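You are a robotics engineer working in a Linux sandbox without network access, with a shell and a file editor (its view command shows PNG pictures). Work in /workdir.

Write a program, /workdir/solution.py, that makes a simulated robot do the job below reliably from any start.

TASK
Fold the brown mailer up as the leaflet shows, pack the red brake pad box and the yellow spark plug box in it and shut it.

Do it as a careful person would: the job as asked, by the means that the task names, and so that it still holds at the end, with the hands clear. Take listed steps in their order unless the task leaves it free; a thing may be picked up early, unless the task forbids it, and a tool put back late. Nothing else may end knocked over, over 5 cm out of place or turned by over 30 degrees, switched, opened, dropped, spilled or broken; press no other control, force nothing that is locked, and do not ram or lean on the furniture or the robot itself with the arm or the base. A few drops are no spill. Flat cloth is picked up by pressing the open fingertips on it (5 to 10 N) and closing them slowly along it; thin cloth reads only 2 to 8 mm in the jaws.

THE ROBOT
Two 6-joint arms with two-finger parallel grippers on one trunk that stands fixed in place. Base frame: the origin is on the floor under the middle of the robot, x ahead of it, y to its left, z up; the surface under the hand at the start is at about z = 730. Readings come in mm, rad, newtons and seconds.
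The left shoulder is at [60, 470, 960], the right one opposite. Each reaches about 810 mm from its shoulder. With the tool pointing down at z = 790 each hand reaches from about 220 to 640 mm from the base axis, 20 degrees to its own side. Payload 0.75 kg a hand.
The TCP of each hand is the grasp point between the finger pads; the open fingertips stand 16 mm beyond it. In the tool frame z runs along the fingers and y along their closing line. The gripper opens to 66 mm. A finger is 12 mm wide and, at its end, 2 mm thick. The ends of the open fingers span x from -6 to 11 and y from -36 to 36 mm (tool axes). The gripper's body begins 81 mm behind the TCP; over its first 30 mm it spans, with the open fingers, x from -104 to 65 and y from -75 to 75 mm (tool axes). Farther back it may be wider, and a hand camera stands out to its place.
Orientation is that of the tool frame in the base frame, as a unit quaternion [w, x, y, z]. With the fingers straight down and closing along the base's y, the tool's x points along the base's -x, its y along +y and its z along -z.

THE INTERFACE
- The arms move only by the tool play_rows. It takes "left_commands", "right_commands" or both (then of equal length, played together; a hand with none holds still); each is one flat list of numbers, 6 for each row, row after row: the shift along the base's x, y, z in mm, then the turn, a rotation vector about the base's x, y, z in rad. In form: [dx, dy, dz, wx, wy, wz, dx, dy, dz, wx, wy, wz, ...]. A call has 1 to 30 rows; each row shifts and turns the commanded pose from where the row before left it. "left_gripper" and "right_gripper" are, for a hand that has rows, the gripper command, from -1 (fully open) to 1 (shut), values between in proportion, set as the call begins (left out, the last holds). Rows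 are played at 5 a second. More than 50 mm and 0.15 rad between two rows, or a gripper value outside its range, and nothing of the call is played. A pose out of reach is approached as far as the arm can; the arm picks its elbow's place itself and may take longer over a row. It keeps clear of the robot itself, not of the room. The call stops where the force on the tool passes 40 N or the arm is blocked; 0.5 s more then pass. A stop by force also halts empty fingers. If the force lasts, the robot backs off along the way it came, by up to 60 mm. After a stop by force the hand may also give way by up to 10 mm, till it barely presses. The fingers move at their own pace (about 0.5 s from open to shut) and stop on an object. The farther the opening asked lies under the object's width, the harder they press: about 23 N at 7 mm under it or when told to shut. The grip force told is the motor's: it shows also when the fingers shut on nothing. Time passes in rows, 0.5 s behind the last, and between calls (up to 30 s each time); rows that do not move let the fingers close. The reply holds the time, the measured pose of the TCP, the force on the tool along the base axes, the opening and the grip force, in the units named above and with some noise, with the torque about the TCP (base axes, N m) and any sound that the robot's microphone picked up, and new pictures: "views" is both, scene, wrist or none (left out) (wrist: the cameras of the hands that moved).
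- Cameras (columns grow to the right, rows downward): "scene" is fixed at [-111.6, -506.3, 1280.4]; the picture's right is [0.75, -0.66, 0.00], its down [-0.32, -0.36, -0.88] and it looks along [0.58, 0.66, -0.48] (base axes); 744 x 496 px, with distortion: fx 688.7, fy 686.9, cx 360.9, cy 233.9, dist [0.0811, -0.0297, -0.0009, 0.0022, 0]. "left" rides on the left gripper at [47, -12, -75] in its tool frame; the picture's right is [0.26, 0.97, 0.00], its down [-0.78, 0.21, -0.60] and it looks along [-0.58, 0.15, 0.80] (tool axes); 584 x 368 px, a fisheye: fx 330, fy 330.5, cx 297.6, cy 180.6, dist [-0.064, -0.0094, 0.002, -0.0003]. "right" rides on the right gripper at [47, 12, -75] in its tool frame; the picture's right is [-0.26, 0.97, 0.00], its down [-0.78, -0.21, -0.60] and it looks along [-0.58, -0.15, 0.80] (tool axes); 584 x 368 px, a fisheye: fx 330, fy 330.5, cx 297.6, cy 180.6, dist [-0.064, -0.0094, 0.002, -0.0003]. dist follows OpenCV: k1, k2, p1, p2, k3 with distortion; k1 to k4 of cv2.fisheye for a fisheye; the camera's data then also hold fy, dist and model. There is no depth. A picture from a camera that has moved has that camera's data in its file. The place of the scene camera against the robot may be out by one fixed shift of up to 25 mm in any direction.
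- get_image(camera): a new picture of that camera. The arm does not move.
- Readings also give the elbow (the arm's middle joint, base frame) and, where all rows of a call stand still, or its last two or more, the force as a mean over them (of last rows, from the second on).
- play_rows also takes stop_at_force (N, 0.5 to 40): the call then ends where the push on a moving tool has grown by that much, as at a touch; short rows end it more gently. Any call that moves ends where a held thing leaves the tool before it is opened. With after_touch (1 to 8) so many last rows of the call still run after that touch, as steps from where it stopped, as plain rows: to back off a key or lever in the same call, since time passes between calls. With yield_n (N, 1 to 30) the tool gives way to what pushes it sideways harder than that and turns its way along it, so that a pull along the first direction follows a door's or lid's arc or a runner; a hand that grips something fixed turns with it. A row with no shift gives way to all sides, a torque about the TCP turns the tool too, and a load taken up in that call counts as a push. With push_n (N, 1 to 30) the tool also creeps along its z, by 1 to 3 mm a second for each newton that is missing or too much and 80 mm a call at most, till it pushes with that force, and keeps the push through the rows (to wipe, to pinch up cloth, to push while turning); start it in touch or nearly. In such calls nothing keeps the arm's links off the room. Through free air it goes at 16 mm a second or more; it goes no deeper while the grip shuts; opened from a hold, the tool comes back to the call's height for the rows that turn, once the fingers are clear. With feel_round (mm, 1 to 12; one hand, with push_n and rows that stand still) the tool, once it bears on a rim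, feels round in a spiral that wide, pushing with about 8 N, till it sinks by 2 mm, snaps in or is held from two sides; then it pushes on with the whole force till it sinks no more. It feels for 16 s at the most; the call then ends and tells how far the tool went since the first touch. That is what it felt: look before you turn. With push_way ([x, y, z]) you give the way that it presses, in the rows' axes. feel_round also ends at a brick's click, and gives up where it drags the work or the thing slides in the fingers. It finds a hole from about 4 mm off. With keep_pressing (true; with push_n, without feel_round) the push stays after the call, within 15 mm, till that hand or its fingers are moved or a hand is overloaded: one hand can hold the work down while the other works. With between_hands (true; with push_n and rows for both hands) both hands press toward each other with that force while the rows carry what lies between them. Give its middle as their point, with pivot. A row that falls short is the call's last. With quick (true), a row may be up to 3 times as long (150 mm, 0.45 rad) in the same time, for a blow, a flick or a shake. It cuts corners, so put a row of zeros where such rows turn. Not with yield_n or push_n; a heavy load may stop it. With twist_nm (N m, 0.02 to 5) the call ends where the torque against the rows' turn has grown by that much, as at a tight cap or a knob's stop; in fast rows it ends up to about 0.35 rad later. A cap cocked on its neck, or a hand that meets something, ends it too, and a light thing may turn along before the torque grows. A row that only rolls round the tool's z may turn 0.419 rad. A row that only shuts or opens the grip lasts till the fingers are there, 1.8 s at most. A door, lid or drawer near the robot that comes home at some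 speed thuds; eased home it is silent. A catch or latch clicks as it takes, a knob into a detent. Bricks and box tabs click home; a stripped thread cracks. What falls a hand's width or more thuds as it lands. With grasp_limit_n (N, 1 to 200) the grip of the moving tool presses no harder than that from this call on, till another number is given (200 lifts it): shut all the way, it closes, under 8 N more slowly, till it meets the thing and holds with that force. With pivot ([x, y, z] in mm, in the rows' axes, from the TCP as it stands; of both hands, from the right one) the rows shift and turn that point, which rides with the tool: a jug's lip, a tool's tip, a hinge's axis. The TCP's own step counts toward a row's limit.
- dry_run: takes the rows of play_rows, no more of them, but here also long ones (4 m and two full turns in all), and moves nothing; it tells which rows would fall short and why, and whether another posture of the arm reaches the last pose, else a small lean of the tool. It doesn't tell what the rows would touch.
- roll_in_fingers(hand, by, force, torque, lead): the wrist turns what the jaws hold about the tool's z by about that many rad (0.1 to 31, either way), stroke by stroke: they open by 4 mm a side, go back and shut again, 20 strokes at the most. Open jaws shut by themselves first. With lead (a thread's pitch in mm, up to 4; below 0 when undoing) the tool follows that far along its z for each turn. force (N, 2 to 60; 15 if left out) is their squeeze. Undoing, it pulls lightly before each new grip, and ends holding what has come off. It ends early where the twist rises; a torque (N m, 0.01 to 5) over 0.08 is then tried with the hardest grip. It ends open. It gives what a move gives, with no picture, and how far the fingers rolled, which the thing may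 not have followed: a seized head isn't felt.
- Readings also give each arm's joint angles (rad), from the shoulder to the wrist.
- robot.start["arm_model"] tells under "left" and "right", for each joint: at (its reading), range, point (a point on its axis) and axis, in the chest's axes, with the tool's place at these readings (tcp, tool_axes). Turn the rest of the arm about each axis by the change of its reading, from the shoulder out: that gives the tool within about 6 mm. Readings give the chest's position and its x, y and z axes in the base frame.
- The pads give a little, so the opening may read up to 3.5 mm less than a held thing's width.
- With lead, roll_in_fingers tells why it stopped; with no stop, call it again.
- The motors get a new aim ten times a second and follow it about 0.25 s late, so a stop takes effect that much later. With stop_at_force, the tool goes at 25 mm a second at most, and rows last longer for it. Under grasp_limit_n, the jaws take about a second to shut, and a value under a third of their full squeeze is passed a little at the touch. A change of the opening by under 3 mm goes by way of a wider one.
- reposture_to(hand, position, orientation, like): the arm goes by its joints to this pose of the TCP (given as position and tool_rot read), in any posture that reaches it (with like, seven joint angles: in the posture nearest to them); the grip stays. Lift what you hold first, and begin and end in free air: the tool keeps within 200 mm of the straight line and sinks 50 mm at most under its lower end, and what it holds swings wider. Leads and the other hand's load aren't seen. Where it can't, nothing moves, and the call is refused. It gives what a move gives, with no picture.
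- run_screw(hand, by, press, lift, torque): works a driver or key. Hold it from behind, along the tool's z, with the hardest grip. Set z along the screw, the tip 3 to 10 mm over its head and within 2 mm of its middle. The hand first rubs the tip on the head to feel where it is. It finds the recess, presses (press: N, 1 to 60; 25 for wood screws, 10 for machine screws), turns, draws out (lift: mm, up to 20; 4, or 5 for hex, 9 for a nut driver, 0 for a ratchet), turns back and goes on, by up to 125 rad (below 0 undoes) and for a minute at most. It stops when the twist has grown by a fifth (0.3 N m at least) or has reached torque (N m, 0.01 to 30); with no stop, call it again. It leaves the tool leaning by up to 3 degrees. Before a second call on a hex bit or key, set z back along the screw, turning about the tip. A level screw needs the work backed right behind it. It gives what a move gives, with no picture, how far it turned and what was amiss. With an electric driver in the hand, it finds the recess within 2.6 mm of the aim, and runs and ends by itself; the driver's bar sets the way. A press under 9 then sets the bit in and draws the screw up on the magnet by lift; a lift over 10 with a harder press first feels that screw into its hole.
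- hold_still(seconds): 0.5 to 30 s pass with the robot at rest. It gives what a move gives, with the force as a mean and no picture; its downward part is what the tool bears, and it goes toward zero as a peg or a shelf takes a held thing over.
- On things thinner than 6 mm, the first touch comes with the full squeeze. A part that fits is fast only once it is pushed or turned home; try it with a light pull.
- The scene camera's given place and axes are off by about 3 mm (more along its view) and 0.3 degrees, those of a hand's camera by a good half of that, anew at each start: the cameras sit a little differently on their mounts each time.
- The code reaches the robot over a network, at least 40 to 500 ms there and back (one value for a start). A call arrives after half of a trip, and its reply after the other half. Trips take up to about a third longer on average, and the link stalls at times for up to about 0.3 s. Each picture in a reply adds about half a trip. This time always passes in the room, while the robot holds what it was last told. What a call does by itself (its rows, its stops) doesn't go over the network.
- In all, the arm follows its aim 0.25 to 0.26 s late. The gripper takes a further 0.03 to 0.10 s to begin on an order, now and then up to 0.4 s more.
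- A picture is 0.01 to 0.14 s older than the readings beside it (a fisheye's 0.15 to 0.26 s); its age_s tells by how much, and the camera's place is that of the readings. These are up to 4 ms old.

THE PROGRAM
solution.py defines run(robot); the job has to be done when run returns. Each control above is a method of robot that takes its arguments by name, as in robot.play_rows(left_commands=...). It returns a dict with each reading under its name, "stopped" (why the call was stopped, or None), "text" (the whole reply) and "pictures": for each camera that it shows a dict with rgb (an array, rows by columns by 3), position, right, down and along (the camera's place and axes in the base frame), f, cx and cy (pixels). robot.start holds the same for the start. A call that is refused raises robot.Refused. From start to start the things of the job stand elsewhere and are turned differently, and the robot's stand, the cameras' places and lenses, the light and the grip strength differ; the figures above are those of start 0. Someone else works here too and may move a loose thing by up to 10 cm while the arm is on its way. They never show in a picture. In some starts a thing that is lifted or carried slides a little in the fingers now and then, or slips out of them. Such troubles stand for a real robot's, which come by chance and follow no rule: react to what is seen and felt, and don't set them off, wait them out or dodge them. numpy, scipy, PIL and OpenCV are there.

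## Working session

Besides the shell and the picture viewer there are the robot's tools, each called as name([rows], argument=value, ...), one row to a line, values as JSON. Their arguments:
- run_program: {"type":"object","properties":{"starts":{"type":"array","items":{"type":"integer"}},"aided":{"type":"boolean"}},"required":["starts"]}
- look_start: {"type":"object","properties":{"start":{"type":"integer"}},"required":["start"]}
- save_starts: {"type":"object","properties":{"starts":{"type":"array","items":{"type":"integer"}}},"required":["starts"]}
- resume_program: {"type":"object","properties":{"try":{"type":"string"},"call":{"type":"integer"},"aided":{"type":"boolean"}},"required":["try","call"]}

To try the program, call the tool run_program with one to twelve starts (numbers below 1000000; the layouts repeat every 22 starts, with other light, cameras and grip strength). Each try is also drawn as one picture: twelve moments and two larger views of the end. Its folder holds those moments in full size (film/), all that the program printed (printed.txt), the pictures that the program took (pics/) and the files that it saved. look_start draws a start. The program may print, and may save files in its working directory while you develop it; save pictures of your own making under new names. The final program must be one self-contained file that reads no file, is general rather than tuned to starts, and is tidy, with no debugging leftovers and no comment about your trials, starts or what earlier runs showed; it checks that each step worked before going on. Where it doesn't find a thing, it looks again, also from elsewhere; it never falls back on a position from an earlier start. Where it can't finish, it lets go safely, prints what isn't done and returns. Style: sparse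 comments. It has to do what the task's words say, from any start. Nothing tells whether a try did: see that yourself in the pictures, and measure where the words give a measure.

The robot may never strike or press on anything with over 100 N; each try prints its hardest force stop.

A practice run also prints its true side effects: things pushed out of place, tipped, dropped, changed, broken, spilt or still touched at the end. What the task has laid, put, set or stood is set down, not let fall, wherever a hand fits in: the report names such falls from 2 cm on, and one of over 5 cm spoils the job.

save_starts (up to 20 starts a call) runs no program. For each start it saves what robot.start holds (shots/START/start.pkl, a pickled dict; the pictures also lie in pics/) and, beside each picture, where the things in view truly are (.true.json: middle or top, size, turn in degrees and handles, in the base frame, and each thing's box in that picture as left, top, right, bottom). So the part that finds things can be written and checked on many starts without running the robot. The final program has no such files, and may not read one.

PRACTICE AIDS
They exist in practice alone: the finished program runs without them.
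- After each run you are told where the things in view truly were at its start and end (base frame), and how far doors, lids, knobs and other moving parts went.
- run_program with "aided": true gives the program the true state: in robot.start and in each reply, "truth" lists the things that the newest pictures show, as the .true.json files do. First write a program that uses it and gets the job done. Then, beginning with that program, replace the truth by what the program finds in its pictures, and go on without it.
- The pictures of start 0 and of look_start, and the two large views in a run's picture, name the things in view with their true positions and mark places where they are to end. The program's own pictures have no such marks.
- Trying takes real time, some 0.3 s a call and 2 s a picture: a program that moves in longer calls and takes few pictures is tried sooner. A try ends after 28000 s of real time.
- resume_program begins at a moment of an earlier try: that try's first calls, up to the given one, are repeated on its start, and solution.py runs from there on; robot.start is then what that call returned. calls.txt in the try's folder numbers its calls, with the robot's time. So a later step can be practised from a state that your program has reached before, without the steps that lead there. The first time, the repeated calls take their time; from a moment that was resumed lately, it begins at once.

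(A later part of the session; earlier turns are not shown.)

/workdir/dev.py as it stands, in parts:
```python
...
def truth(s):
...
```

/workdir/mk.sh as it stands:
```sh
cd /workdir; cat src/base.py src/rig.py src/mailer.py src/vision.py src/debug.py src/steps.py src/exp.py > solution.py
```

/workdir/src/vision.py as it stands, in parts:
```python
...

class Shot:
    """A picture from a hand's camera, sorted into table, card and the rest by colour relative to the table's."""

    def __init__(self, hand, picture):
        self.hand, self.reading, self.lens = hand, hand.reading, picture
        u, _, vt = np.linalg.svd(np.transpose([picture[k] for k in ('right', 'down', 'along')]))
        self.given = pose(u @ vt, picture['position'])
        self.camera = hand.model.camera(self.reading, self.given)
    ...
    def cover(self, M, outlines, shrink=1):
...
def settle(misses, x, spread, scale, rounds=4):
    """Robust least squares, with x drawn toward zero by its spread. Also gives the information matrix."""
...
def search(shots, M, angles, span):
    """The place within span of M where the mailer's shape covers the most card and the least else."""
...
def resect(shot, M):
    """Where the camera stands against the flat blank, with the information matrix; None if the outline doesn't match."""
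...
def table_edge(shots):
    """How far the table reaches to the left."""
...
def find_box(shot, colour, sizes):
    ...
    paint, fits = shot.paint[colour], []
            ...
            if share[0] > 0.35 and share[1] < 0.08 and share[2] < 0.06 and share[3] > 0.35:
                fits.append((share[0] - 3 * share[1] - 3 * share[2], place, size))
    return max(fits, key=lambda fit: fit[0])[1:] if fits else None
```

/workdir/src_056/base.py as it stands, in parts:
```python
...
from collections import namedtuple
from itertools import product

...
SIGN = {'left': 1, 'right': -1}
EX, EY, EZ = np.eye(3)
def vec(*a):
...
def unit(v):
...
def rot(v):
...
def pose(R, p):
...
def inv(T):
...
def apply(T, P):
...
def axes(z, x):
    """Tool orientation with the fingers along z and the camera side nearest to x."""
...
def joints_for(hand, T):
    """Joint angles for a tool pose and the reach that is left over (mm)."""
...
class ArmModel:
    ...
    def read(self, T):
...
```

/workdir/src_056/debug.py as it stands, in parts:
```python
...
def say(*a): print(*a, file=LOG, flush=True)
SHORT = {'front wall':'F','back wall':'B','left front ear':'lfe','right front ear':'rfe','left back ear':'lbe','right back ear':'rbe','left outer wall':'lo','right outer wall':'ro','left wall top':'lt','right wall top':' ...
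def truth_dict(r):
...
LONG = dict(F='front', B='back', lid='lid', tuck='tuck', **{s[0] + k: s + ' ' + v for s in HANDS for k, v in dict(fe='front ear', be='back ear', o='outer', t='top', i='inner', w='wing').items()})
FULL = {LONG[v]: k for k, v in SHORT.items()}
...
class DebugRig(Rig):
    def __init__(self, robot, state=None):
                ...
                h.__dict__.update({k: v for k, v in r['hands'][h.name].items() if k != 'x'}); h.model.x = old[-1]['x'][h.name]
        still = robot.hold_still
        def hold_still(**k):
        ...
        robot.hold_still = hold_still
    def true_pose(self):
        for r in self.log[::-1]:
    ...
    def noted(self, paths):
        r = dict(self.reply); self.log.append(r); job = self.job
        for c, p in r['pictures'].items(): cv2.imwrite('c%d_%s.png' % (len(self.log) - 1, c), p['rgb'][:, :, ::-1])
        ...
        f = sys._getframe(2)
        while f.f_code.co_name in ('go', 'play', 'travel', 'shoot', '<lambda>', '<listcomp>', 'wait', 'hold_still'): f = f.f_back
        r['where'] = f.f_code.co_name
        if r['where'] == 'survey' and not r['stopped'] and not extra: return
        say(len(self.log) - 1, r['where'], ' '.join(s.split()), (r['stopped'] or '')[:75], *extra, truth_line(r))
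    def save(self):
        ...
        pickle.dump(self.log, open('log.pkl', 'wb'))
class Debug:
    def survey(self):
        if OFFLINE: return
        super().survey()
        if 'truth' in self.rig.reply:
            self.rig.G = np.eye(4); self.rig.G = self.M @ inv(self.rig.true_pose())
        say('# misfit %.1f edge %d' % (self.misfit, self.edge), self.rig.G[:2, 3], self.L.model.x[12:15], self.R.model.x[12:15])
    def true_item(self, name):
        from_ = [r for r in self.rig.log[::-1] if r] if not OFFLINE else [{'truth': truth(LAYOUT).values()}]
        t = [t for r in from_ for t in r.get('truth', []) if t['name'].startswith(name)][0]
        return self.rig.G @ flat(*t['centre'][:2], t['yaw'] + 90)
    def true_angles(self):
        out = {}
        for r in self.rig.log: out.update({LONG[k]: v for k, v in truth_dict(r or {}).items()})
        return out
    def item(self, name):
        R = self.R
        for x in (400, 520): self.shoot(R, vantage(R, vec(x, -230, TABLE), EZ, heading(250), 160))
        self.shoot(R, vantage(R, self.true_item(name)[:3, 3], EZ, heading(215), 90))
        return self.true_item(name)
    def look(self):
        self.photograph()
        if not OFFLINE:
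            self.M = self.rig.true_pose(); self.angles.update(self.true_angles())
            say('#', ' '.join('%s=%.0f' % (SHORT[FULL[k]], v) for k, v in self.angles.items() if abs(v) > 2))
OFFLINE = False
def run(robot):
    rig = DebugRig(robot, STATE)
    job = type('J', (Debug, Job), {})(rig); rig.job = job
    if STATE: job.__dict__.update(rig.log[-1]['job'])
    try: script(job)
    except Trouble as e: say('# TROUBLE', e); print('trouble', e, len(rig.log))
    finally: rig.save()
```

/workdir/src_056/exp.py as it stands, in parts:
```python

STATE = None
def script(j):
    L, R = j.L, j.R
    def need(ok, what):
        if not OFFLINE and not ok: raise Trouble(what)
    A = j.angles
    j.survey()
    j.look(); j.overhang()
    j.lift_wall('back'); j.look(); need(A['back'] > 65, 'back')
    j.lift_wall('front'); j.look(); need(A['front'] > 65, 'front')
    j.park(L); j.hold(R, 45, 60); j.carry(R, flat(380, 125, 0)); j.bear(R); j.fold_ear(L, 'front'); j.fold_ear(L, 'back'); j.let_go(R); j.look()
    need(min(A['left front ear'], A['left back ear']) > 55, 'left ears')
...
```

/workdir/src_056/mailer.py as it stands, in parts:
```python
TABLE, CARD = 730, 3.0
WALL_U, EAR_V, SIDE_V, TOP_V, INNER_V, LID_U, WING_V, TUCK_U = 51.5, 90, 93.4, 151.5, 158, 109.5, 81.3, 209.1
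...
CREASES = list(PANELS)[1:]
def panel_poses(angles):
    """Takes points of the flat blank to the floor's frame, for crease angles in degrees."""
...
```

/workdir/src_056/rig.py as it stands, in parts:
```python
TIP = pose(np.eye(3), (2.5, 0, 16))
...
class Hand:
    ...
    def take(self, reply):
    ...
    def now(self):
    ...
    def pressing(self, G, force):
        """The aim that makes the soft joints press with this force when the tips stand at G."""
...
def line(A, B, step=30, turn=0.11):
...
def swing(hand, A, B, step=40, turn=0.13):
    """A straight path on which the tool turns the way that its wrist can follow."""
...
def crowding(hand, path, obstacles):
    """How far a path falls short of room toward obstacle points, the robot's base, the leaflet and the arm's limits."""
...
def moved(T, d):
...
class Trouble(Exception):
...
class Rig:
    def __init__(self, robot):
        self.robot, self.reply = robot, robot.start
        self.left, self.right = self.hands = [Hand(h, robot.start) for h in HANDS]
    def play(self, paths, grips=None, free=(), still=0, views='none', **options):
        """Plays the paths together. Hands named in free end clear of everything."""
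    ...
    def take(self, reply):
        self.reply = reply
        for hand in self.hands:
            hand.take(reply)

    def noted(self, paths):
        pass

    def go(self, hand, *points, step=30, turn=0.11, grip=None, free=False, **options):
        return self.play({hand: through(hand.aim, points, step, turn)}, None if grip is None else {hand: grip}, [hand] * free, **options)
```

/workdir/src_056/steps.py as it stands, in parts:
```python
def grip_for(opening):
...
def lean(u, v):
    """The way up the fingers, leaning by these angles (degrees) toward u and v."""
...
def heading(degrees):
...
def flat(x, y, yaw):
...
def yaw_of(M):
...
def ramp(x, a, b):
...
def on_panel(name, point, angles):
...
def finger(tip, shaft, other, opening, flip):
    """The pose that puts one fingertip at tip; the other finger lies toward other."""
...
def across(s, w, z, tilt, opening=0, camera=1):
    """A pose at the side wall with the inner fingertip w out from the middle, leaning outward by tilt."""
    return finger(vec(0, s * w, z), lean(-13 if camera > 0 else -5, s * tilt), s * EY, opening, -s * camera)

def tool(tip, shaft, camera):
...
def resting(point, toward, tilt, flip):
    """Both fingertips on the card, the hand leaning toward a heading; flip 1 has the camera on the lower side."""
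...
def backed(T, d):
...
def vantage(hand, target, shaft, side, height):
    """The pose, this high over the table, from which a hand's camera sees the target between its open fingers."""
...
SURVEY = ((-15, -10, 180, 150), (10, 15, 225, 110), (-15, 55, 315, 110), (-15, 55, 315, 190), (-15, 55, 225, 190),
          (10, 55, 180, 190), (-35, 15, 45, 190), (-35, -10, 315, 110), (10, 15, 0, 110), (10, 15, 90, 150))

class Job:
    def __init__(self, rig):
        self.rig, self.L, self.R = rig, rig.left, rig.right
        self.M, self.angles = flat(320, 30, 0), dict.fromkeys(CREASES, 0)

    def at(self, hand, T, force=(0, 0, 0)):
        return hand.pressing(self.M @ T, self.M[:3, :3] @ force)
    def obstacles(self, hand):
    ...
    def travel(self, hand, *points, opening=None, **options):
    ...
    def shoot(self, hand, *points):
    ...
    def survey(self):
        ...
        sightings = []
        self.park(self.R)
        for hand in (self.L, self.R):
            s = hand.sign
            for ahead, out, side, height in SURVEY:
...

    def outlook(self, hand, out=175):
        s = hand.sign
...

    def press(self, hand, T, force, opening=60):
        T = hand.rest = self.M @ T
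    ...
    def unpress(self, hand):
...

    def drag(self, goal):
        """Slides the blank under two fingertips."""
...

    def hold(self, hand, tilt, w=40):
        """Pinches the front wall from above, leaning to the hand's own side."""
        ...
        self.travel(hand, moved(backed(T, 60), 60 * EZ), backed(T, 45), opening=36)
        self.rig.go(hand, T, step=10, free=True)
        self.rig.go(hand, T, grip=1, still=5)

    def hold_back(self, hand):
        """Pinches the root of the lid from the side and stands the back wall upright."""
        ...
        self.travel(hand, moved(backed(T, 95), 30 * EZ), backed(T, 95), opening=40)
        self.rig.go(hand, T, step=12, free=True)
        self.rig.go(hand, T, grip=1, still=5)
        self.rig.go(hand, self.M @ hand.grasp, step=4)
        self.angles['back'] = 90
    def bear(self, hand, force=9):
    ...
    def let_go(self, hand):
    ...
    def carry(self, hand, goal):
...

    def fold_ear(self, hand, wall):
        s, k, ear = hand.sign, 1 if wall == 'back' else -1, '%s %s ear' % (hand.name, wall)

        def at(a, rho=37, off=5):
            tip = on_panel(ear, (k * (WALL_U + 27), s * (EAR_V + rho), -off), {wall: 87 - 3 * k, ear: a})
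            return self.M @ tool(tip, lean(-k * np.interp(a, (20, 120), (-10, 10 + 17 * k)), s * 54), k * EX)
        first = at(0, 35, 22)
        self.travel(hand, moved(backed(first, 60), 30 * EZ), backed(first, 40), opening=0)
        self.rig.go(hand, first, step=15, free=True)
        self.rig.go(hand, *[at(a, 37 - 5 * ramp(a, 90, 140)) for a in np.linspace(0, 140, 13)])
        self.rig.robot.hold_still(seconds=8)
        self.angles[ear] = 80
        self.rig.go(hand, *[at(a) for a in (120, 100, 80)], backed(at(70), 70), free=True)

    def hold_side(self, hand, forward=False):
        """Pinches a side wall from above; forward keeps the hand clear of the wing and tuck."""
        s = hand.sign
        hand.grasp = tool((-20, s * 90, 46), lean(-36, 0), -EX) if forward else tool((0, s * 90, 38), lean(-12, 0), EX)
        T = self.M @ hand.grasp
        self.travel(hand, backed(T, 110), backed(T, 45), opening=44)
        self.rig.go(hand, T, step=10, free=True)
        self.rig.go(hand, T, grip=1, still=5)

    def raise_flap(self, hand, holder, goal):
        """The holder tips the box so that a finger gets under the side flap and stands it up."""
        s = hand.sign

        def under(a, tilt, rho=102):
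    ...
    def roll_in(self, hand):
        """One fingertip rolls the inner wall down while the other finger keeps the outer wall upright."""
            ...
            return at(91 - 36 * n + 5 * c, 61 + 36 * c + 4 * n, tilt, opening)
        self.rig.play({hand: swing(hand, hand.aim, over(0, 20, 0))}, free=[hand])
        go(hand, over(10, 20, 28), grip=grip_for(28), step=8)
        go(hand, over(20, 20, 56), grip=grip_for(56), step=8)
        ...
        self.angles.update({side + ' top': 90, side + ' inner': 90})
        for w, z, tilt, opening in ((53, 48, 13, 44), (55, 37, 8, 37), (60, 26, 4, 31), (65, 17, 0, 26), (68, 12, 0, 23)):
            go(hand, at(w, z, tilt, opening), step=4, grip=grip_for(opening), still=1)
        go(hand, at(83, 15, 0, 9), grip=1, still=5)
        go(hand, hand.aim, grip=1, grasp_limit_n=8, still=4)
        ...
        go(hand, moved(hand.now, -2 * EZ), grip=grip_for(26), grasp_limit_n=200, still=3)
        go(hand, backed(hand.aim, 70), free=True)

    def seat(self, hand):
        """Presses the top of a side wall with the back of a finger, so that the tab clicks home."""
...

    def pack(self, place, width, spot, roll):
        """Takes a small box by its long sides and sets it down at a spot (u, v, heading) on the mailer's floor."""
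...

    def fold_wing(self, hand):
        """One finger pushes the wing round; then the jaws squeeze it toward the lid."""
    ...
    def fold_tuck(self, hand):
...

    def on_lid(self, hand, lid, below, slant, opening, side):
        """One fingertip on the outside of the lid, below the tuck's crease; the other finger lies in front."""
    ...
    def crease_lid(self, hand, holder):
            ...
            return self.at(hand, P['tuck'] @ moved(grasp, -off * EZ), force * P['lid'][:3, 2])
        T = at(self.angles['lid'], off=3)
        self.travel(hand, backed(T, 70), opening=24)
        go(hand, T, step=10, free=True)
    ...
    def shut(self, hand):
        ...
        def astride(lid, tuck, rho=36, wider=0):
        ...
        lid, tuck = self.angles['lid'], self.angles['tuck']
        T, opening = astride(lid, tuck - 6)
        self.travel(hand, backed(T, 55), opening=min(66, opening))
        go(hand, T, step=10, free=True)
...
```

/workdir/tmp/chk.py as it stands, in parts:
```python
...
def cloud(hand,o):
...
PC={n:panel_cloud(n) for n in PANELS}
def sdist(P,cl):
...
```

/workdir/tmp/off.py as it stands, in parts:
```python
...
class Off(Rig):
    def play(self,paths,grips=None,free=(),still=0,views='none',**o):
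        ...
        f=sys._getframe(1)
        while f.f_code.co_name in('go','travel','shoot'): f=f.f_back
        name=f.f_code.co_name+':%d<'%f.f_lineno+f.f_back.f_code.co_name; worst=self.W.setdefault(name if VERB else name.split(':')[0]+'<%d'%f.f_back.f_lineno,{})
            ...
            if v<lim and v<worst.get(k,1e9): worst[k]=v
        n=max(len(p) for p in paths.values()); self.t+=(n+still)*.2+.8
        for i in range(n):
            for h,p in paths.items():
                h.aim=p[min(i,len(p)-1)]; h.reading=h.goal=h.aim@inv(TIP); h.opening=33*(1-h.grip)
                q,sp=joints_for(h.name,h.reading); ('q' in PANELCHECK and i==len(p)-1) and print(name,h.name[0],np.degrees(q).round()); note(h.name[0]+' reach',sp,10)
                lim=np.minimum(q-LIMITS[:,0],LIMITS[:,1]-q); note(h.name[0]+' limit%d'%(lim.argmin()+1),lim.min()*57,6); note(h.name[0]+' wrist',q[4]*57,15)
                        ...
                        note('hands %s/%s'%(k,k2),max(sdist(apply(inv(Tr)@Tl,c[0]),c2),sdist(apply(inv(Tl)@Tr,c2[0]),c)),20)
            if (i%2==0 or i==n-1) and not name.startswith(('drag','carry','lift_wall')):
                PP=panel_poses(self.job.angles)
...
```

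```bash
cd /workdir && grep -h '^#' runs/056_start6/log.txt | tail -6; grep -h '^#' runs/056_start13/log.txt | tail -6; python3 tmp/hist.py 056_start6 lid,tuck,lw,rw,B,F 210 330;  python3 tmp/hist.py 056_start13 lid,tuck,lw,rw,B,F 210 330; for s in 1 10 17; do grep -h ' M[0-9]' runs/056_start$s/log.txt | awk '$1<68' | sed 's/\[.* M/ M/' | tr '\n' ';'; echo; done
```

```text
# F=84 B=85 lfe=89 lbe=89 lo=90 lt=92 li=87 rfe=89 rbe=89 ro=90 rt=84 ri=95
# F=84 B=88 tuck=76 lfe=89 lbe=89 lo=90 lt=92 li=87 rfe=89 rbe=89 ro=90 rt=83 ri=96 rw=92
# F=84 B=90 tuck=75 lfe=89 lbe=89 lo=90 lt=91 li=88 lw=92 rfe=89 rbe=89 ro=90 rt=83 ri=96 rw=92
# F=84 B=91 lid=35 tuck=75 lfe=89 lbe=89 lo=90 lt=91 li=88 lw=92 rfe=89 rbe=89 ro=90 rt=83 ri=96 rw=92
# F=84 B=91 lid=91 tuck=88 lfe=89 lbe=89 lo=90 lt=91 li=88 lw=92 rfe=89 rbe=89 ro=90 rt=83 ri=96 rw=92
# F=90 B=91 lid=92 tuck=88 lfe=89 lbe=89 lo=90 lt=91 li=88 lw=92 rfe=89 rbe=89 ro=90 rt=83 ri=96 rw=92
# F=84 B=87 lfe=89 lbe=89 lo=90 lt=93 li=86 rfe=89 rbe=89 ro=90 rt=87 ri=92
# F=85 B=89 tuck=74 lfe=89 lbe=89 lo=90 lt=92 li=87 rfe=89 rbe=89 ro=90 rt=86 ri=93 rw=89
# F=84 B=91 tuck=74 lfe=89 lbe=89 lo=90 lt=92 li=87 lw=92 rfe=89 rbe=89 ro=90 rt=88 ri=92 rw=88
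# F=84 B=91 lid=34 tuck=75 lfe=89 lbe=89 lo=90 lt=92 li=87 lw=92 rfe=89 rbe=89 ro=90 rt=89 ri=91 rw=88
# F=84 B=91 lid=91 tuck=88 lfe=89 lbe=89 lo=90 lt=92 li=87 lw=92 rfe=89 rbe=89 ro=90 rt=89 ri=91 rw=89
# F=90 B=91 lid=92 tuck=88 lfe=89 lbe=89 lo=90 lt=92 li=87 lw=92 rfe=89 rbe=89 ro=90 rt=89 ri=91 rw=89
056_start6 | fold_tuck 217:lid=-1 218:lid=2,tuck=106 219:rw=-5,tuck=127 221:rw=-1,tuck=76 | fold_wing 226:rw=13 227:rw=21 228:rw=28 229:rw=47 230:rw=63 231:rw=83 232:lid=0,rw=103 233:rw=122 234:lid=-2,rw=132 235:rw=144 236:lid=-1,rw=154 238:B=88,rw=92 251:lw=11 252:lw=20 253:lw=26 254:lw=40 255:lw=59 256:lw=80 257:lid=0,lw=102 258:lid=-2,lw=125 259:lid=-3,lw=136 260:lw=146 261:lw=155 263:B=90,lid=-1,lw=93 | crease_li 277:lid=11 278:lid=18 | let_go 280:B=91,lid=16,tuck=79 | crease_li 282:lid=23,tuck=80 283:lid=31 284:lid=42,tuck=78 285:lid=54,tuck=76 286:lid=59 287:lid=60,tuck=74 288:lid=37,tuck=75 289:lid=35 | shut 296:lid=45,tuck=87 297:lid=56,tuck=97 298:lid=60,tuck=100 299:lid=63 300:lid=66 301:lid=87,tuck=92 302:lid=91,tuck=88 | square_up 313:F=89
056_start13 | fold_tuck 221:lid=0,tuck=105 222:rw=-4,tuck=125 224:rw=-1,tuck=75 | fold_wing 229:rw=11 230:rw=15 231:rw=25 232:rw=34 233:rw=49 234:rw=69 235:lid=2,rw=99 236:lid=-1,rw=125 237:lid=-2,rw=132 238:rw=145 239:lid=-1,rw=156 241:B=89,rw=89 254:lw=12 255:lw=19 256:lw=26 257:lw=40 258:lw=59 259:lw=81 260:lid=1,lw=101 261:lid=-0,lw=123 262:lid=-2,lw=133 263:lw=142 264:lid=-0,lw=158 266:B=91,lw=92 | crease_li 279:lid=-1 280:lid=9 281:lid=18,tuck=76 | bear 282:tuck=77 | let_go 283:lid=16,tuck=78 | crease_li 285:lid=21,tuck=81 286:lid=30 287:lid=41,tuck=78 288:lid=52,tuck=77 289:lid=58 290:lid=59,tuck=74 291:lid=36 292:lid=34 | shut 299:lid=44,tuck=86 300:lid=53,tuck=96 301:lid=59,tuck=99 302:lid=60 303:lid=66 305:lid=86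,tuck=92 306:lid=91,tuck=88 | square_up 317:F=90
1 park r  M354,38,731 33 t0;30 drag l  M336,169,732 28 t0;37 press l  M336,169,731 28 t0;38 drag l  M337,192,732 25 t0;45 press l  M337,192,731 25 t0;46 drag l  M346,187,731 24 t0;47 unpress l  M347,190,732 23 t0;53 press l  M347,190,731 23 t0;54 drag l  M345,179,731 22 t0;55 unpress l  M347,181,731 22 t0;62 lift_wall l  M346,180,732 21 t0 lbe=12;63 lift_wall l  M387,191,734 0 t2 B=30 F=2;64 lift_wall l  M392,192,732 0 t1 B=139 F=1 lbe=-14 lid=1;65 lift_wall l  M390,191,733 -1 t1 B=141 lbe=-15;66 lift_wall l  M391,192,737 0 t3 B=90 lbe=4 li=1 lo=1 lt=1;67 lift_wall l  M392,192,731 0 t0 B=83 lbe=-0;
1 park r  M343,77,731 -21 t0;30 drag l  M330,200,731 -17 t0;31 unpress l  M330,200,732 -17 t0;37 press l  M330,200,731 -17 t0;38 drag l  M324,202,732 -14 t0;39 unpress l  M325,202,731 -14 t0;45 press l  M324,203,731 -14 t0;46 drag l  M318,202,732 -12 t0;53 press l  M318,202,731 -12 t0;54 drag l  M319,199,731 -10 t0;55 unpress l  M318,198,732 -10 t0;62 lift_wall l  M319,198,732 -10 t0 lbe=12;63 lift_wall l  M401,193,733 0 t2 B=43 F=2 lbe=10;64 lift_wall l  M398,193,732 -1 t1 B=139 lbe=-14 lid=1;65 lift_wall l  M395,193,734 -2 t2 B=141 lbe=-15;66 lift_wall l  M400,191,739 1 t4 B=90 lbe=2;67 lift_wall l  M400,190,732 1 t0 B=83;
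1 park r  M315,51,731 17 t0;30 drag l  M329,165,732 14 t0;37 press l  M329,165,731 14 t0;38 drag l  M327,192,732 13 t0;45 press l  M327,192,731 13 t0;46 drag l  M328,181,731 12 t0;47 unpress l  M329,184,732 12 t0;53 press l  M329,184,731 12 t0;54 drag l  M318,189,732 11 t0;62 lift_wall l  M318,188,732 11 t0 lbe=10;63 lift_wall l  M386,191,733 1 t2 B=38 F=2;64 lift_wall l  M388,192,732 0 t1 B=139 lbe=-14 lid=1;65 lift_wall l  M386,192,733 -1 t2 B=140;66 lift_wall l  M387,192,739 0 t4 B=89 lbe=4 li=1 lt=1;67 lift_wall l  M387,192,731 0 t0 B=82 lbe=1;
```

```bash
cd /workdir && python3 - <<'E'
s=open('src/steps.py').read()
def rep(a,b,n=1):
    global s
    assert s.count(a)>=1,a
    if n==1: assert s.count(a)==1,(a,s.count(a))
    s=s.replace(a,b)
def between(a,b,new):
    global s
    i,j=s.index(a),s.index(b); s=s[:i]+new+s[j:]
rep('''

class Job:''','''# Sizes of each box as it may lie, its spot on the mailer's floor (u, v, heading) and the hand's lean away from the side wall.
BOXES = {'red': (((70, 46, 22), (70, 22, 46)), (4, -43, 180), 8), 'yellow': (((86, 24, 22),), (-6, 27, -90), 12)}
SEARCH = ((420, -230, 250), (520, -230, 250), (400, -340, 215), (330, -180, 215), (480, -340, 180), (450, -120, 270))
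OPENING = vec((-48, -85, 58), (48, -85, 58), (48, 85, 58), (-48, 85, 58))


class Job:''')
rep('''        self.M, self.angles = flat(320, 30, 0), dict.fromkeys(CREASES, 0)
''','''        self.M, self.angles = flat(320, 30, 0), dict.fromkeys(CREASES, 0)
        self.seen, self.shots, self.latched = dict(self.angles), [], set()
''')
between('    def survey(self):','    def outlook(','''    def sight(self, hand):
        """Pictures of the flat blank from many sides, each with the place of the camera against it."""
        s, sightings = hand.sign, []
        for ahead, out, side, height in SURVEY:
            shot = self.shoot(hand, vantage(hand, vec(365, 20 + 40 * s, TABLE), lean(ahead, s * out), heading(s * side), height))
            M = search([shot], self.M, {}, 120)
            found = resect(shot, M)
            if found:
                self.M = M
                sightings.append((shot, *found))
        self.park(hand)
        if len(sightings) < 6:
            raise Trouble('the flat mailer is not seen well')
        return sightings

    def survey(self):
        """Calibrates both arms on the flat blank and finds the table's left edge."""
        self.park(self.R)
        self.M, misfit = calibrate(self.sight(self.L) + self.sight(self.R), self.M)
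        for hand in self.rig.hands:
            hand.aim = hand.now
        if misfit > 7:
            raise Trouble('the pictures of the flat mailer disagree')
        self.edge = table_edge([self.shoot(self.L, vantage(self.L, vec(420, 290, TABLE), EZ, heading(250), 170))])

''')
between('    def outlook(','    def press(','''    def outlook(self, hand, out=175, ahead=-30):
        s = hand.sign
        return self.M @ tool((ahead, s * max(out, 30 - s * self.M[1, 3]), 190), lean(0, 5 * s), s * EY)

    def park(self, hand):
        self.travel(hand, self.outlook(hand, 265))

    def look(self, doubt=()):
        """Measures the mailer's place and creases; looks from elsewhere if the pictures don't fit."""
        best = (0,)
        for out, ahead, span in ((175, -30, 30), (215, -60, 120), (160, 0, 120)):
            hands = sorted(self.rig.hands, key=lambda hand: hand.aim[2, 3])
            shots = [self.shoot(hand, self.outlook(hand, out, ahead)) for hand in hands]
            fit = track(shots, self.M, (self.angles, self.seen), doubt if span == 30 else CREASES, span)
            if fit[0] > max(best[0], 0.45):
                best, self.M, self.shots = fit, fit[1], shots
            if best[0] > 0.7:
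                break
        if not best[0]:
            raise Trouble('the mailer is not found')
        self.angles, self.seen = best[2], dict(best[2])

    def withdraw(self):
        """Lets go and backs off with every hand that is near the table."""
        for hand in self.rig.hands:
            if hand.now[2, 3] < TABLE + 175:
                with suppress(Trouble):
                    hand.settle()
                    self.rig.go(hand, hand.aim, grip=grip_for(np.clip(hand.opening + 12, 26, 66)), grasp_limit_n=200, still=3)
                    self.rig.go(hand, backed(hand.aim, 60), moved(backed(hand.aim, 70), 40 * EZ), step=15, free=True)

    def pinch(self, hand, T):
        self.rig.go(hand, T, step=11, free=True)
        self.rig.go(hand, T, grip=1, still=5)
        if hand.opening < 1:
            raise Trouble('the jaws shut on nothing')

''')
between('    def drag(','    def hold(','''    def drag(self, shift):
        """Slides the blank under two fingertips."""
        L, T = self.L, resting((35, 40), 0, 0, -1) if self.angles['back'] < 15 else resting((-25, 40), 0, 0, 1)
        self.press(L, T, 8)
        poses = line(L.rest, moved(L.rest, shift), 10)
        self.rig.go(L, *[L.pressing(P, 4.5 * unit(shift) - 8 * EZ) for P in [L.rest] + poses], L.pressing(poses[-1], -8 * EZ), step=12)
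        self.M, L.rest = moved(self.M, shift), poses[-1]
        self.unpress(L)

    def overhang(self, wall):
        """Brings the wall's left ear out over the table's edge."""
        for _ in range(5):
            x, out = self.M[0, 3], apply(self.M, (WALLS[wall] * 84, 116, 0))[1] - self.edge
            ahead = np.clip(325 + 1.2 * yaw_of(self.M), 298, max(x, 330)) - x if self.angles['back'] < 15 else 0
            if self.angles[wall] > 25 or 6 < out < 32 and abs(ahead) < 25:
                return
            self.drag(vec(ahead, 18 - out, 0))
            self.look()
        raise Trouble('the blank does not slide')

    def take_ear(self, wall):
        """Pinches the wall's left ear from the side; gives the hand's pose for a place of the mailer and an angle of the wall."""
        L, k, ear = self.L, WALLS[wall], 'left %s ear' % wall
        skew = np.clip(15 + 0.4 * k * yaw_of(self.M), 10, 30)
        grasp = pose(axes(-heading(90 - skew * k), k * EX), (85 * k, 119, CARD / 2))
        at = lambda M, a: M @ panel_poses({wall: a, ear: np.interp(a, (30, 110, 150), (14, 0, -18))})[ear] @ grasp
        T = moved(at(self.M, max(0, self.angles[wall])), -5 * EZ)
        self.travel(L, moved(T, vec(0, 70, 90)), moved(T, 55 * EY), opening=44)
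        self.pinch(L, T)
        return at

    def drop_ear(self):
        self.rig.go(self.L, self.L.aim, grip=grip_for(30), still=3)
        self.rig.go(self.L, backed(self.L.aim, 50), free=True)

    def straighten(self):
        L, at, goal = self.L, self.take_ear('back'), flat(325, self.edge - 100, 0)
        self.rig.go(L, *[at(M, 3) for M in line(self.M, goal, 10, 0.05)], moved(at(goal, 0), -3 * EZ))
        self.M = goal
        self.drop_ear()
        self.rig.go(L, moved(L.aim, 90 * EZ), free=True)

    def stand_wall(self, wall):
        """Lifts a wall by its ear, carries the blank ahead and bends the wall far enough to stay upright."""
        L, goal = self.L, flat(392, self.edge - 102, 0)
        self.overhang(wall)
        if abs(yaw_of(self.M)) > 13 and self.angles['back'] < 15:
            self.straighten()
            self.look()
            self.overhang(wall)
        at, first = self.take_ear(wall), max(0, self.angles[wall])
        frames = line(self.M, goal, 12, 0.06)
        rises = [first + 22 + max(0, M[0, 3] - self.M[0, 3]) / 3.2 for M in frames]
        self.rig.go(L, *[at(self.M, first + a) for a in (6, 12, 18)], *map(at, frames, rises))
        self.M = goal
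        self.rig.go(L, *[at(goal, a) for a in (*np.arange(rises[-1] + 6, 121, 6), *np.linspace(124, 151, 7))])
        self.angles[wall] = 83
        self.rig.wait(12)
        self.rig.go(L, *[at(goal, a) for a in np.linspace(145, 90, 10)])
        self.drop_ear()

''')
rep('''        self.rig.go(hand, T, step=10, free=True)
        self.rig.go(hand, T, grip=1, still=5)
''','''        self.pinch(hand, T)
''',2)
rep('''        self.rig.go(hand, T, step=12, free=True)
        self.rig.go(hand, T, grip=1, still=5)
''','''        self.pinch(hand, T)
''')
rep('''        go(hand, T, step=12, free=True)
        go(hand, T, grip=1, still=5)
''','''        self.pinch(hand, T)
''')
rep('''        go(hand, T, step=10, free=True)
        go(hand, T, grip=1, still=5)
''','''        self.pinch(hand, T)
''')
import re
s=re.sub(r'self\.rig\.robot\.hold_still\(seconds=(\d+)\)',r'self.rig.wait(\1)',s)
between('    def fold_ear(','    def hold_side(','''    def fold_ear(self, hand, wall):
        s, k, ear = hand.sign, WALLS[wall], '%s %s ear' % (hand.name, wall)

        def at(a, rho=37, off=5):
            upright = 89 if wall == 'front' else self.angles['back'] - 6 * ramp(a, 90, 150)
            tip = on_panel(ear, (k * (WALL_U + 27), s * (EAR_V + rho), -off), {wall: upright, ear: a})
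            ahead = np.interp(a, (20, 120, 155), (-10, -7, 5) if wall == 'front' else (10, -27, -27))
            return self.M @ tool(tip, lean(ahead, s * 54), k * EX)
        first = at(0, 35, 22)
        self.travel(hand, moved(backed(first, 60), 30 * EZ), backed(first, 40), opening=0)
        self.rig.go(hand, first, step=15, free=True)
        self.rig.go(hand, *[at(a, 37 - 5 * ramp(a, 90, 140)) for a in np.linspace(0, 156, 15)])
        self.angles[ear] = 87
        self.rig.wait(10)
        self.rig.go(hand, *[at(a) for a in (135, 115, 100, 85)], backed(at(75), 70), free=True)

    def fold_ears(self, hand, holder):
        self.park(hand)
        self.hold(holder, *((45, 60) if holder is self.R else (40, 45)))
        self.carry(holder, flat(380, 132 + 8 * holder.sign, 0))
        self.bear(holder)
        for wall in WALLS:
            if self.angles['%s %s ear' % (hand.name, wall)] < 65:
                self.fold_ear(hand, wall)
        self.let_go(holder)

''')
rep('''        for w, z, tilt, opening in ((53, 48, 13, 44), (55, 37, 8, 37), (60, 26, 4, 31), (65, 17, 0, 26), (68, 12, 0, 23)):
            go(hand, at(w, z, tilt, opening), step=4, grip=grip_for(opening), still=1)
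''','''        follow((63, 58, 32, 46), (71, 57, 42, 38), (79, 57, 50, 32))
        go(hand, hand.pressing(at(79, 55, 50, 28), -9 * EZ), step=3, grip=grip_for(28), still=6)
        follow((70, 50, 35, 33), (62, 40, 15, 37), (60, 26, 4, 32), (65, 17, 0, 27), (68, 12, 0, 23))
''')
rep('''        self.rig.play({hand: swing(hand, hand.aim, over(0, 20, 0))}, free=[hand])
''','''
        def follow(*stages):
            for stage in stages:
                go(hand, at(*stage), step=4, grip=grip_for(stage[3]), still=1)
        self.rig.play({hand: swing(hand, hand.aim, over(0, 20, 0))}, free=[hand])
''')
rep("lean(-13 if camera > 0 else -5, s * tilt)","lean(-16 if camera > 0 else -5, s * tilt)")
between('    def pack(','    def fold_wing(','''    def close_side(self, hand, holder):
        clicks = self.rig.clicks
        self.park(hand)
        if self.angles[hand.name + ' outer'] > 80:
            self.seat(hand)
        else:
            self.hold_back(holder) if hand is self.R else self.hold_side(holder)
            self.raise_flap(hand, holder, flat(380, 30, 0) if hand is self.R else self.M)
            self.roll_in(hand)
            self.seat(hand)
            self.let_go(holder)
        if self.rig.clicks > clicks:
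            self.latched.add(hand.name)

    def approach(self, colour):
        """Finds a box and brings the right hand over it; gives the pose that grips its long sides, and its width."""
        R, sizes = self.R, BOXES[colour][0]
        for x, y, side in SEARCH:
            found = find_box(self.shoot(R, vantage(R, vec(x, y, TABLE), EZ, heading(side), 160)), colour, sizes)
            while found:
                (place, size), obstacles = found, self.obstacles(R)
                ways = [(place @ pose(rot(np.radians(turn + skew) * EZ) @ rot(np.radians(a) * EX) @ GRASP[:3, :3], GRASP[:3, 3]), abs(a) + 1.5 * abs(skew))
                        for turn in (0, 180) for a in range(-12, 13, 4) for skew in range(-15, 16, 5)]
                T = min(ways, key=lambda way: crowding(R, [way[0], moved(way[0], 85 * EZ)], obstacles) / 10 + way[1])[0]
                found = find_box(self.shoot(R, moved(T, 80 * EZ), moved(T, 55 * EZ)), colour, sizes)
                if found and found[1] == size and np.linalg.norm((found[0] - place)[:3, 3]) < 8 and abs(found[0][:3, 0] @ place[:3, 0]) > 0.99:
                    return moved(T, (found[0] - place)[:3, 3]), size[1]
        raise Trouble('the %s box is not found' % colour)

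    def pack(self, colour):
        """Takes a small box by its long sides and sets it down on the mailer's floor."""
        R, go, (_, spot, roll) = self.R, self.rig.go, BOXES[colour]
        self.park(self.L)
        T, width = self.approach(colour)

        def check():
            if abs(R.opening - width) > 5:
                raise Trouble('the %s box is not in the jaws' % colour)
        go(R, moved(T, 40 * EZ), grip=grip_for(width + 16), still=1)
        go(R, T, step=10, free=True)
        go(R, T, grip=1, grasp_limit_n=18, still=7)
        check()
        go(R, moved(T, 85 * EZ), step=20)
        check()
        goal = self.M @ pose(rot(np.radians(spot[2]) * EZ) @ rot(np.radians(roll) * EX), (*spot[:2], CARD + width / 2 * np.sin(np.radians(roll)))) @ GRASP
        over = moved(goal, self.M[:3, :3] @ (-22, 6, 95))
        self.travel(R, over)
        check()
        go(R, moved(goal, self.M[:3, :3] @ (0, 6, 30)), moved(goal, self.M[:3, :3] @ (0, 6, 6)), step=10, free=True)
        go(R, goal, step=3)
        go(R, goal, grip=grip_for(width + 6), grasp_limit_n=200, still=3)
        go(R, moved(goal, 30 * EZ), over, step=12, free=True)

    def contains(self, colour):
        return max(np.sum(shot.paint[colour] & shot.cover(self.M, [OPENING]).view(bool)) for shot in self.shots) > 300

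''')
rep("OPENING = vec(","WALLS = {'front': -1, 'back': 1}\nGRASP = tool((0, 0, 9), lean(20, 0), -EX)\nOPENING = vec(")
rep('''    def on_lid(''','''    def fold_flaps(self, hand, holder):
        """Folds this hand's wing of the lid, and the tuck if it is still straight."""
        self.steady(hand, holder)
        if self.angles['tuck'] < 60:
            self.fold_tuck(hand)
        if self.angles[hand.name + ' wing'] < 75:
            self.fold_wing(hand)
        self.let_go(holder)

    def steady(self, hand, holder):
        self.park(hand)
        self.hold_side(holder, True)
        self.bear(holder)

    def on_lid(''')
rep('''        T = at(self.angles['lid'], off=3)
''','''        self.steady(hand, holder)
        T = at(self.angles['lid'], off=3)
''')
rep('''        go(hand, backed(hand.aim, 70), free=True)

    def shut(''','''        go(hand, backed(hand.aim, 70), free=True)

    def shut(''')
rep('''        T, opening = astride(lid, tuck - 6)
''','''        self.park(self.R)
        T, opening = astride(lid, tuck - 6)
''')
s+='''
    def plan(self):
        """The leaflet's steps: name, action, the least crease angles that show it done, and any further check."""
        L, R = self.L, self.R
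        steps = [Step('finding the mailer', self.survey, {}, bool)] if False else []
        return steps
'''
s=s[:s.index("\n    def plan(self):")]+'''
    def plan(self):
        """The leaflet's steps, each with the least crease angles that show it done."""
        L, R = self.L, self.R
        steps = [Step('survey', self.survey, {})]
        steps += [Step(wall + ' wall', partial(self.stand_wall, wall), {wall: 65}) for wall in ('back', 'front')]
        steps += [Step(hand.name + ' ears', partial(self.fold_ears, hand, holder), {'%s %s ear' % (hand.name, wall): 65 for wall in WALLS})
                  for hand, holder in ((L, R), (R, L))]
        steps += [Step(hand.name + ' side wall', partial(self.close_side, hand, holder), {hand.name + ' outer': 80, hand.name + ' top': 50, hand.name + ' inner': 50},
                       partial(self.latched.issuperset, [hand.name])) for hand, holder in ((R, L), (L, R))]
        steps += [Step(colour + ' box', partial(self.pack, colour), {}, partial(self.contains, colour)) for colour in BOXES]
        steps += [Step(hand.name + ' wing and tuck', partial(self.fold_flaps, hand, holder), {hand.name + ' wing': 75, 'tuck': 60}) for hand, holder in ((R, L), (L, R))]
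        return steps + [Step('lid crease', partial(self.crease_lid, L, R), {'lid': 22}),
                        Step('shutting the lid', partial(self.shut, L), {'lid': 82, 'tuck': 78}),
                        Step('squaring the front', self.square_up, {'lid': 85, 'front': 84})]

    def achieve(self, step):
        for _ in range(3):
            finished = False
            try:
                step.action()
                finished = True
            except Trouble as trouble:
                print('%s: %s' % (step.name, trouble))
                self.withdraw()
            with suppress(Trouble):
                self.look(list(step.least))
                if all(self.angles[name] > a for name, a in step.least.items()) and (step.check() if step.check else finished):
                    return True
        return False
'''
rep("\n\nclass Job:","Step = namedtuple('Step', 'name action least check', defaults=[None])\n\n\nclass Job:")
s=s.replace("58))\nStep =","58))\nStep =")
open('src/steps.py','w').write(s)

s=open('src/rig.py').read()
rep("self.robot, self.reply = robot, robot.start","self.robot, self.reply, self.clicks = robot, robot.start, 0")
rep('''        self.reply = reply
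        for hand in self.hands:
            hand.take(reply)
''','''        self.reply = reply
        self.clicks += 'click' in str(reply.get('heard'))
        for hand in self.hands:
            hand.take(reply)

    def wait(self, seconds):
        self.take(self.robot.hold_still(seconds=seconds))
''')
open('src/rig.py','w').write(s)
s=open('src/base.py').read()
rep("from itertools import product","from contextlib import suppress\nfrom functools import partial\nfrom itertools import product")
open('src/base.py','w').write(s)
s=open('src/vision.py').read()
rep("fits.append((share[0] - 3 * share[1] - 3 * share[2], place, size))","fits.append((share[0] - 3 * share[1] - 3 * share[2] + 0.06 * (size == sizes[0]), place, size))")
open('src/vision.py','w').write(s)

s=open('src/debug.py').read()
between("        still = robot.hold_still","    def true_pose(",'''            self.clicks = r.get('clicks', 0)
    def wait(self, seconds):
        super().wait(seconds); self.noted([h for h in self.hands if h.now[2, 3] < 900])
''')
rep("r = dict(self.reply); self.log.append(r); job = self.job","r = dict(self.reply, clicks=self.clicks); self.log.append(r); job = self.job")
rep("'wait', 'hold_still')","'wait', 'pinch', 'follow')")
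rep("if r['where'] == 'survey' and","if r['where'] == 'sight' and")
s=s[:s.index('class Debug:')]+'''class Debug:
    def survey(self):
        if OFFLINE: return
        super().survey()
        if 'truth' in self.rig.reply:
            self.rig.G = np.eye(4); self.rig.G = self.M @ inv(self.rig.true_pose())
        say('# edge %d' % self.edge, self.rig.G[:2, 3], self.L.model.x[12:15], self.R.model.x[12:15])
    def true_item(self, name):
        from_ = [r for r in self.rig.log[::-1] if r] if not OFFLINE else [{'truth': truth(LAYOUT).values()}]
        t = [t for r in from_ for t in r.get('truth', []) if t['name'].startswith(name)][0]
        return self.rig.G @ flat(*t['centre'][:2], t['yaw'] + 90)
    def true_angles(self):
        out = {}
        for r in self.rig.log: out.update({LONG[k]: v for k, v in truth_dict(r or {}).items()})
        return out
    def look(self, doubt=()):
        if OFFLINE:
            for h in sorted(self.rig.hands, key=lambda hand: hand.aim[2, 3]): self.shoot(h, self.outlook(h))
            return
        super().look(doubt); Mt, A = self.rig.true_pose(), self.true_angles()
        say('# M', vec(*self.M[:2, 3], yaw_of(self.M)), '' if Mt is None else 'err%s' % vec(*(inv(Mt) @ self.M)[:2, 3], yaw_of(inv(Mt) @ self.M)),
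            ' '.join('%s=%.0f' % (SHORT[FULL[k]], v) + ('/%.0f' % A[k] if k in A else '') for k, v in self.angles.items() if (k in doubt or k in WALLS or abs(v - A.get(k, v)) > 7) and max(abs(v), abs(A.get(k, 0))) > 2))
        self.rig.log[-1]['job'] = {k: copy.deepcopy(v) for k, v in self.__dict__.items() if k not in ('rig', 'L', 'R', 'shots')}
def traced(f, show):
    def g(*a, **k):
        out = f(*a, **k); say('#', f.__name__, show(out)); return out
    return g
track = traced(track, lambda o: 'q%.2f' % o[0])
calibrate = traced(calibrate, lambda o: 'misfit %.1f' % o[1])
find_box = traced(find_box, lambda o: o and (vec(*o[0][:2, 3], yaw_of(o[0])), o[1]))
OFFLINE = False
def run(robot):
    rig = DebugRig(robot, STATE)
    job = type('J', (Debug, Job), {})(rig); rig.job = job
    if STATE: job.__dict__.update(rig.log[-1]['job'])
    try: script(job)
    except Trouble as e: say('# TROUBLE', e); print('trouble', e, len(rig.log))
    finally: rig.save()
'''
open('src/debug.py','w').write(s)
open('src/exp.py','w').write('''

STATE = None
FIRST, LAST_STEP = 0, 99
def script(j):
    for k, step in enumerate(j.plan()):
        if FIRST <= k <= LAST_STEP:
            say('# STEP', k, step.name)
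            if OFFLINE: step.action(); j.look()
            elif not j.achieve(step): raise Trouble(step.name + ' not done')
''')
E
sh mk.sh; python3 - <<'E'
s=open('/workdir/tmp/off.py').read()
s=s.replace("h.opening=33*(1-h.grip)\n","h.opening=max(33*(1-h.grip),getattr(self.job,'width',2) if o.get('grasp_limit_n')==18 or getattr(self,'held',0) else 2)\n")
s=s.replace("        n=max(len(p) for p in paths.values()); self.t+=","        if 'grasp_limit_n' in o: self.held=o['grasp_limit_n']==18\n        n=max(len(p) for p in paths.values()); self.t+=")
s=s.replace("class Shot:","def find_box(shot,c,sizes):\n    job.width=sizes[0][1]; return job.true_item(c+(' brake' if c=='red' else ' spark')),sizes[0]\nOff.wait=lambda s,t: None\nclass Shot:")
s=s.replace("('drag','carry','lift_wall')","('drag','carry','stand_wall','straighten')").replace("in('go','travel','shoot')","in('go','travel','shoot','pinch','follow')")
open('/workdir/tmp/off.py','w').write(s)
E
time python3 tmp/off.py 1,10
```

```text
look<901 [r reach -9 @1 x1]
drop_ear<923 [l limit2 4 @1 x1]
fold_ear<1001 [l d405/left_wing 1 @1 x2] [r d405/right_wing 1 @1 x2] [thing r/yellow 6 @10 x1]
both<1038 [r d405/tuck 0 @1 x2] [r mount/tuck -2 @1 x2]
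roll_in<1082 [r limit6 0 @1 x2] [r wrist 11 @1 x2] [l limit6 2 @1 x2] [l wrist 11 @1 x2] [hands rail/rail 19 @1 x2]
pack<1283 [r rail/lid 0 @1 x2]
fold_wing<1170 [r rail/right_wing 4 @1 x2] [l rail/left_wing 4 @1 x2]
square_up<1283 [l wrist 14 @1 x2]
take_ear<920 [l limit2 3 @10 x1]
time 701
real	0m56.713s
user	0m52.788s
sys	0m3.756s
```

```bash
cd /workdir && cat > tmp/q.py <<'E'
exec(open('/workdir/tmp/v.py').read())
M=flat(378,32,0)
for name,s in SIGN.items():
    for ul in (-5,-13,-16,-22):
        print(name,ul,[tuple(np.degrees(joints_for(name,M@finger(vec(0,s*w,z),lean(ul,s*t),s*EY,o,-s)@inv(TIP))[0][3:]).round().astype(int).tolist()) for w,z,t,o in ((55,58,20,56),(63,58,32,46),(71,57,42,38),(79,56,50,28),(76,60,50,0))])
E
python3 tmp/q.py
```

```text
left -5 [(23, 30, -156), (59, 25, 166), (86, 31, 136), (98, 39, 121), (96, 38, 125)]
left -13 [(13, 20, -148), (70, 16, 152), (102, 26, 117), (110, 36, 105), (109, 35, 109)]
left -16 [(7, 16, -141), (79, 13, 143), (109, 24, 109), (115, 36, 99), (114, 34, 103)]
left -22 [(-20, 11, -116), (112, 8, 108), (127, 23, 90), (126, 35, 85), (126, 32, 88)]
right -5 [(17, 34, -144), (49, 25, -177), (82, 27, 148), (99, 34, 129), (96, 33, 134)]
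right -13 [(5, 25, -135), (51, 15, 178), (97, 21, 129), (112, 31, 112), (109, 29, 116)]
right -16 [(-1, 23, -128), (52, 12, 176), (105, 19, 120), (117, 30, 105), (115, 28, 109)]
right -22 [(-20, 18, -111), (55, 4, 171), (126, 16, 97), (130, 28, 90), (128, 26, 93)]
```

```bash
cd /workdir && python3 - <<'E'
s=open('src/steps.py').read()
def rep(a,b):
    global s
    assert s.count(a)==1,a
    s=s.replace(a,b)
rep('''        follow((63, 58, 32, 46), (71, 57, 42, 38), (79, 57, 50, 32))
        go(hand, hand.pressing(at(79, 55, 50, 28), -9 * EZ), step=3, grip=grip_for(28), still=6)
        follow((70, 50, 35, 33), (62, 40, 15, 37), (60, 26, 4, 32), (65, 17, 0, 27), (68, 12, 0, 23))
''','''        for stage in ((60, 55, 20, 40), (69, 52, 20, 29), (75, 48, 20, 22), (67, 38, 10, 28), (61, 26, 4, 31), (65, 17, 0, 26), (68, 12, 0, 23)):
            go(hand, at(*stage), step=4, grip=grip_for(stage[3]), still=1)
''')
rep('''
        def follow(*stages):
            for stage in stages:
                go(hand, at(*stage), step=4, grip=grip_for(stage[3]), still=1)
''','')
rep("finger(vec(0, s * w, z), lean(-16 if camera > 0 else -5, s * tilt)","finger(vec(-3, s * w, z), lean(-13 if camera > 0 else -5, s * tilt)")
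open('src/steps.py','w').write(s)
E
sh mk.sh; python3 tmp/off.py 1 | grep -v "^both\|^pack"
```

```text
look<901 [r reach -9 @1 x1]
drop_ear<923 [l limit2 4 @1 x1]
fold_ear<1001 [l d405/left_wing 1 @1 x1] [r d405/right_wing 1 @1 x1]
roll_in<1077 [hands rail/rail 18 @1 x1]
fold_wing<1165 [r rail/right_wing 4 @1 x1] [l rail/left_wing 4 @1 x1]
square_up<1278 [l wrist 14 @1 x1]
time 707
```

```bash
cd /workdir && python3 - <<'E'
s=open('src/steps.py').read()
def rep(a,b):
    global s
    assert s.count(a)==1,a
    s=s.replace(a,b)
rep("return self.M @ tool((ahead, s * max(out, 30 - s * self.M[1, 3]), 190), lean(0, 5 * s), s * EY)",
    "return flat(*self.M[:2, 3], np.clip(yaw_of(self.M), -8, 8)) @ tool((ahead, s * max(out, 30 - s * self.M[1, 3]), 190), lean(0, 5 * s), s * EY)")
open('src/steps.py','w').write(s)
E
sh mk.sh; cat > tmp/ear.py <<'E'
import sys; sys.argv=['x']
exec(open('/workdir/tmp/chk.py').read()); exec(open('/workdir/solution.py').read())
for B in (76,82):
  for wall,k in WALLS.items():
    out=[]
    for a in (0,30,60,90,120,135,156):
        s=1; ear='left %s ear'%wall; up=89 if wall=='front' else B-6*ramp(a,90,150)
        tip=on_panel(ear,(k*(WALL_U+27),s*(EAR_V+37-5*ramp(a,90,140)),-5),{wall:up,ear:a})
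        ahead=np.interp(a,(20,120,155),(-10,-7,5) if wall=='front' else (10,-27,-27))
        T=tool(tip,lean(ahead,s*54),k*EX); PP=panel_poses({'back':B,'front':89})
        out.append(min((round(sdist(apply(inv(T)@PP[pn],PC[pn]),c)-1.5),kk,pn[-4:]) for kk,c in cloud('left',0).items() if kk[0]!='f' for pn in ('left wing','lid','tuck','left inner','left outer')))
    print(B,wall,out)
E
python3 tmp/ear.py
```

```text
76 front [(36, 'rail', 'nner'), (33, 'rail', 'nner'), (23, 'rail', 'nner'), (12, 'rail', 'nner'), (13, 'rail', 'nner'), (12, 'd405', 'wing'), (1, 'd405', 'wing')]
76 back [(22, 'rail', 'wing'), (23, 'rail', 'wing'), (24, 'rail', 'nner'), (15, 'rail', 'nner'), (11, 'rail', 'nner'), (11, 'rail', 'nner'), (8, 'eye', 'wing')]
82 front [(36, 'rail', 'nner'), (33, 'rail', 'nner'), (23, 'rail', 'nner'), (12, 'rail', 'nner'), (13, 'rail', 'nner'), (12, 'd405', 'wing'), (2, 'd405', 'wing')]
82 back [(23, 'rail', 'wing'), (22, 'rail', 'wing'), (20, 'rail', 'wing'), (12, 'rail', 'nner'), (10, 'rail', 'nner'), (9, 'rail', 'nner'), (8, 'eye', 'wing')]
```

```bash
cd /workdir && sed -i 's/(-10, -7, 5) if wall/(-10, -7, 1) if wall/' src/steps.py && sh mk.sh && python3 -c "import ast;ast.parse(open('solution.py').read())"
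```

```text
(no output)
```

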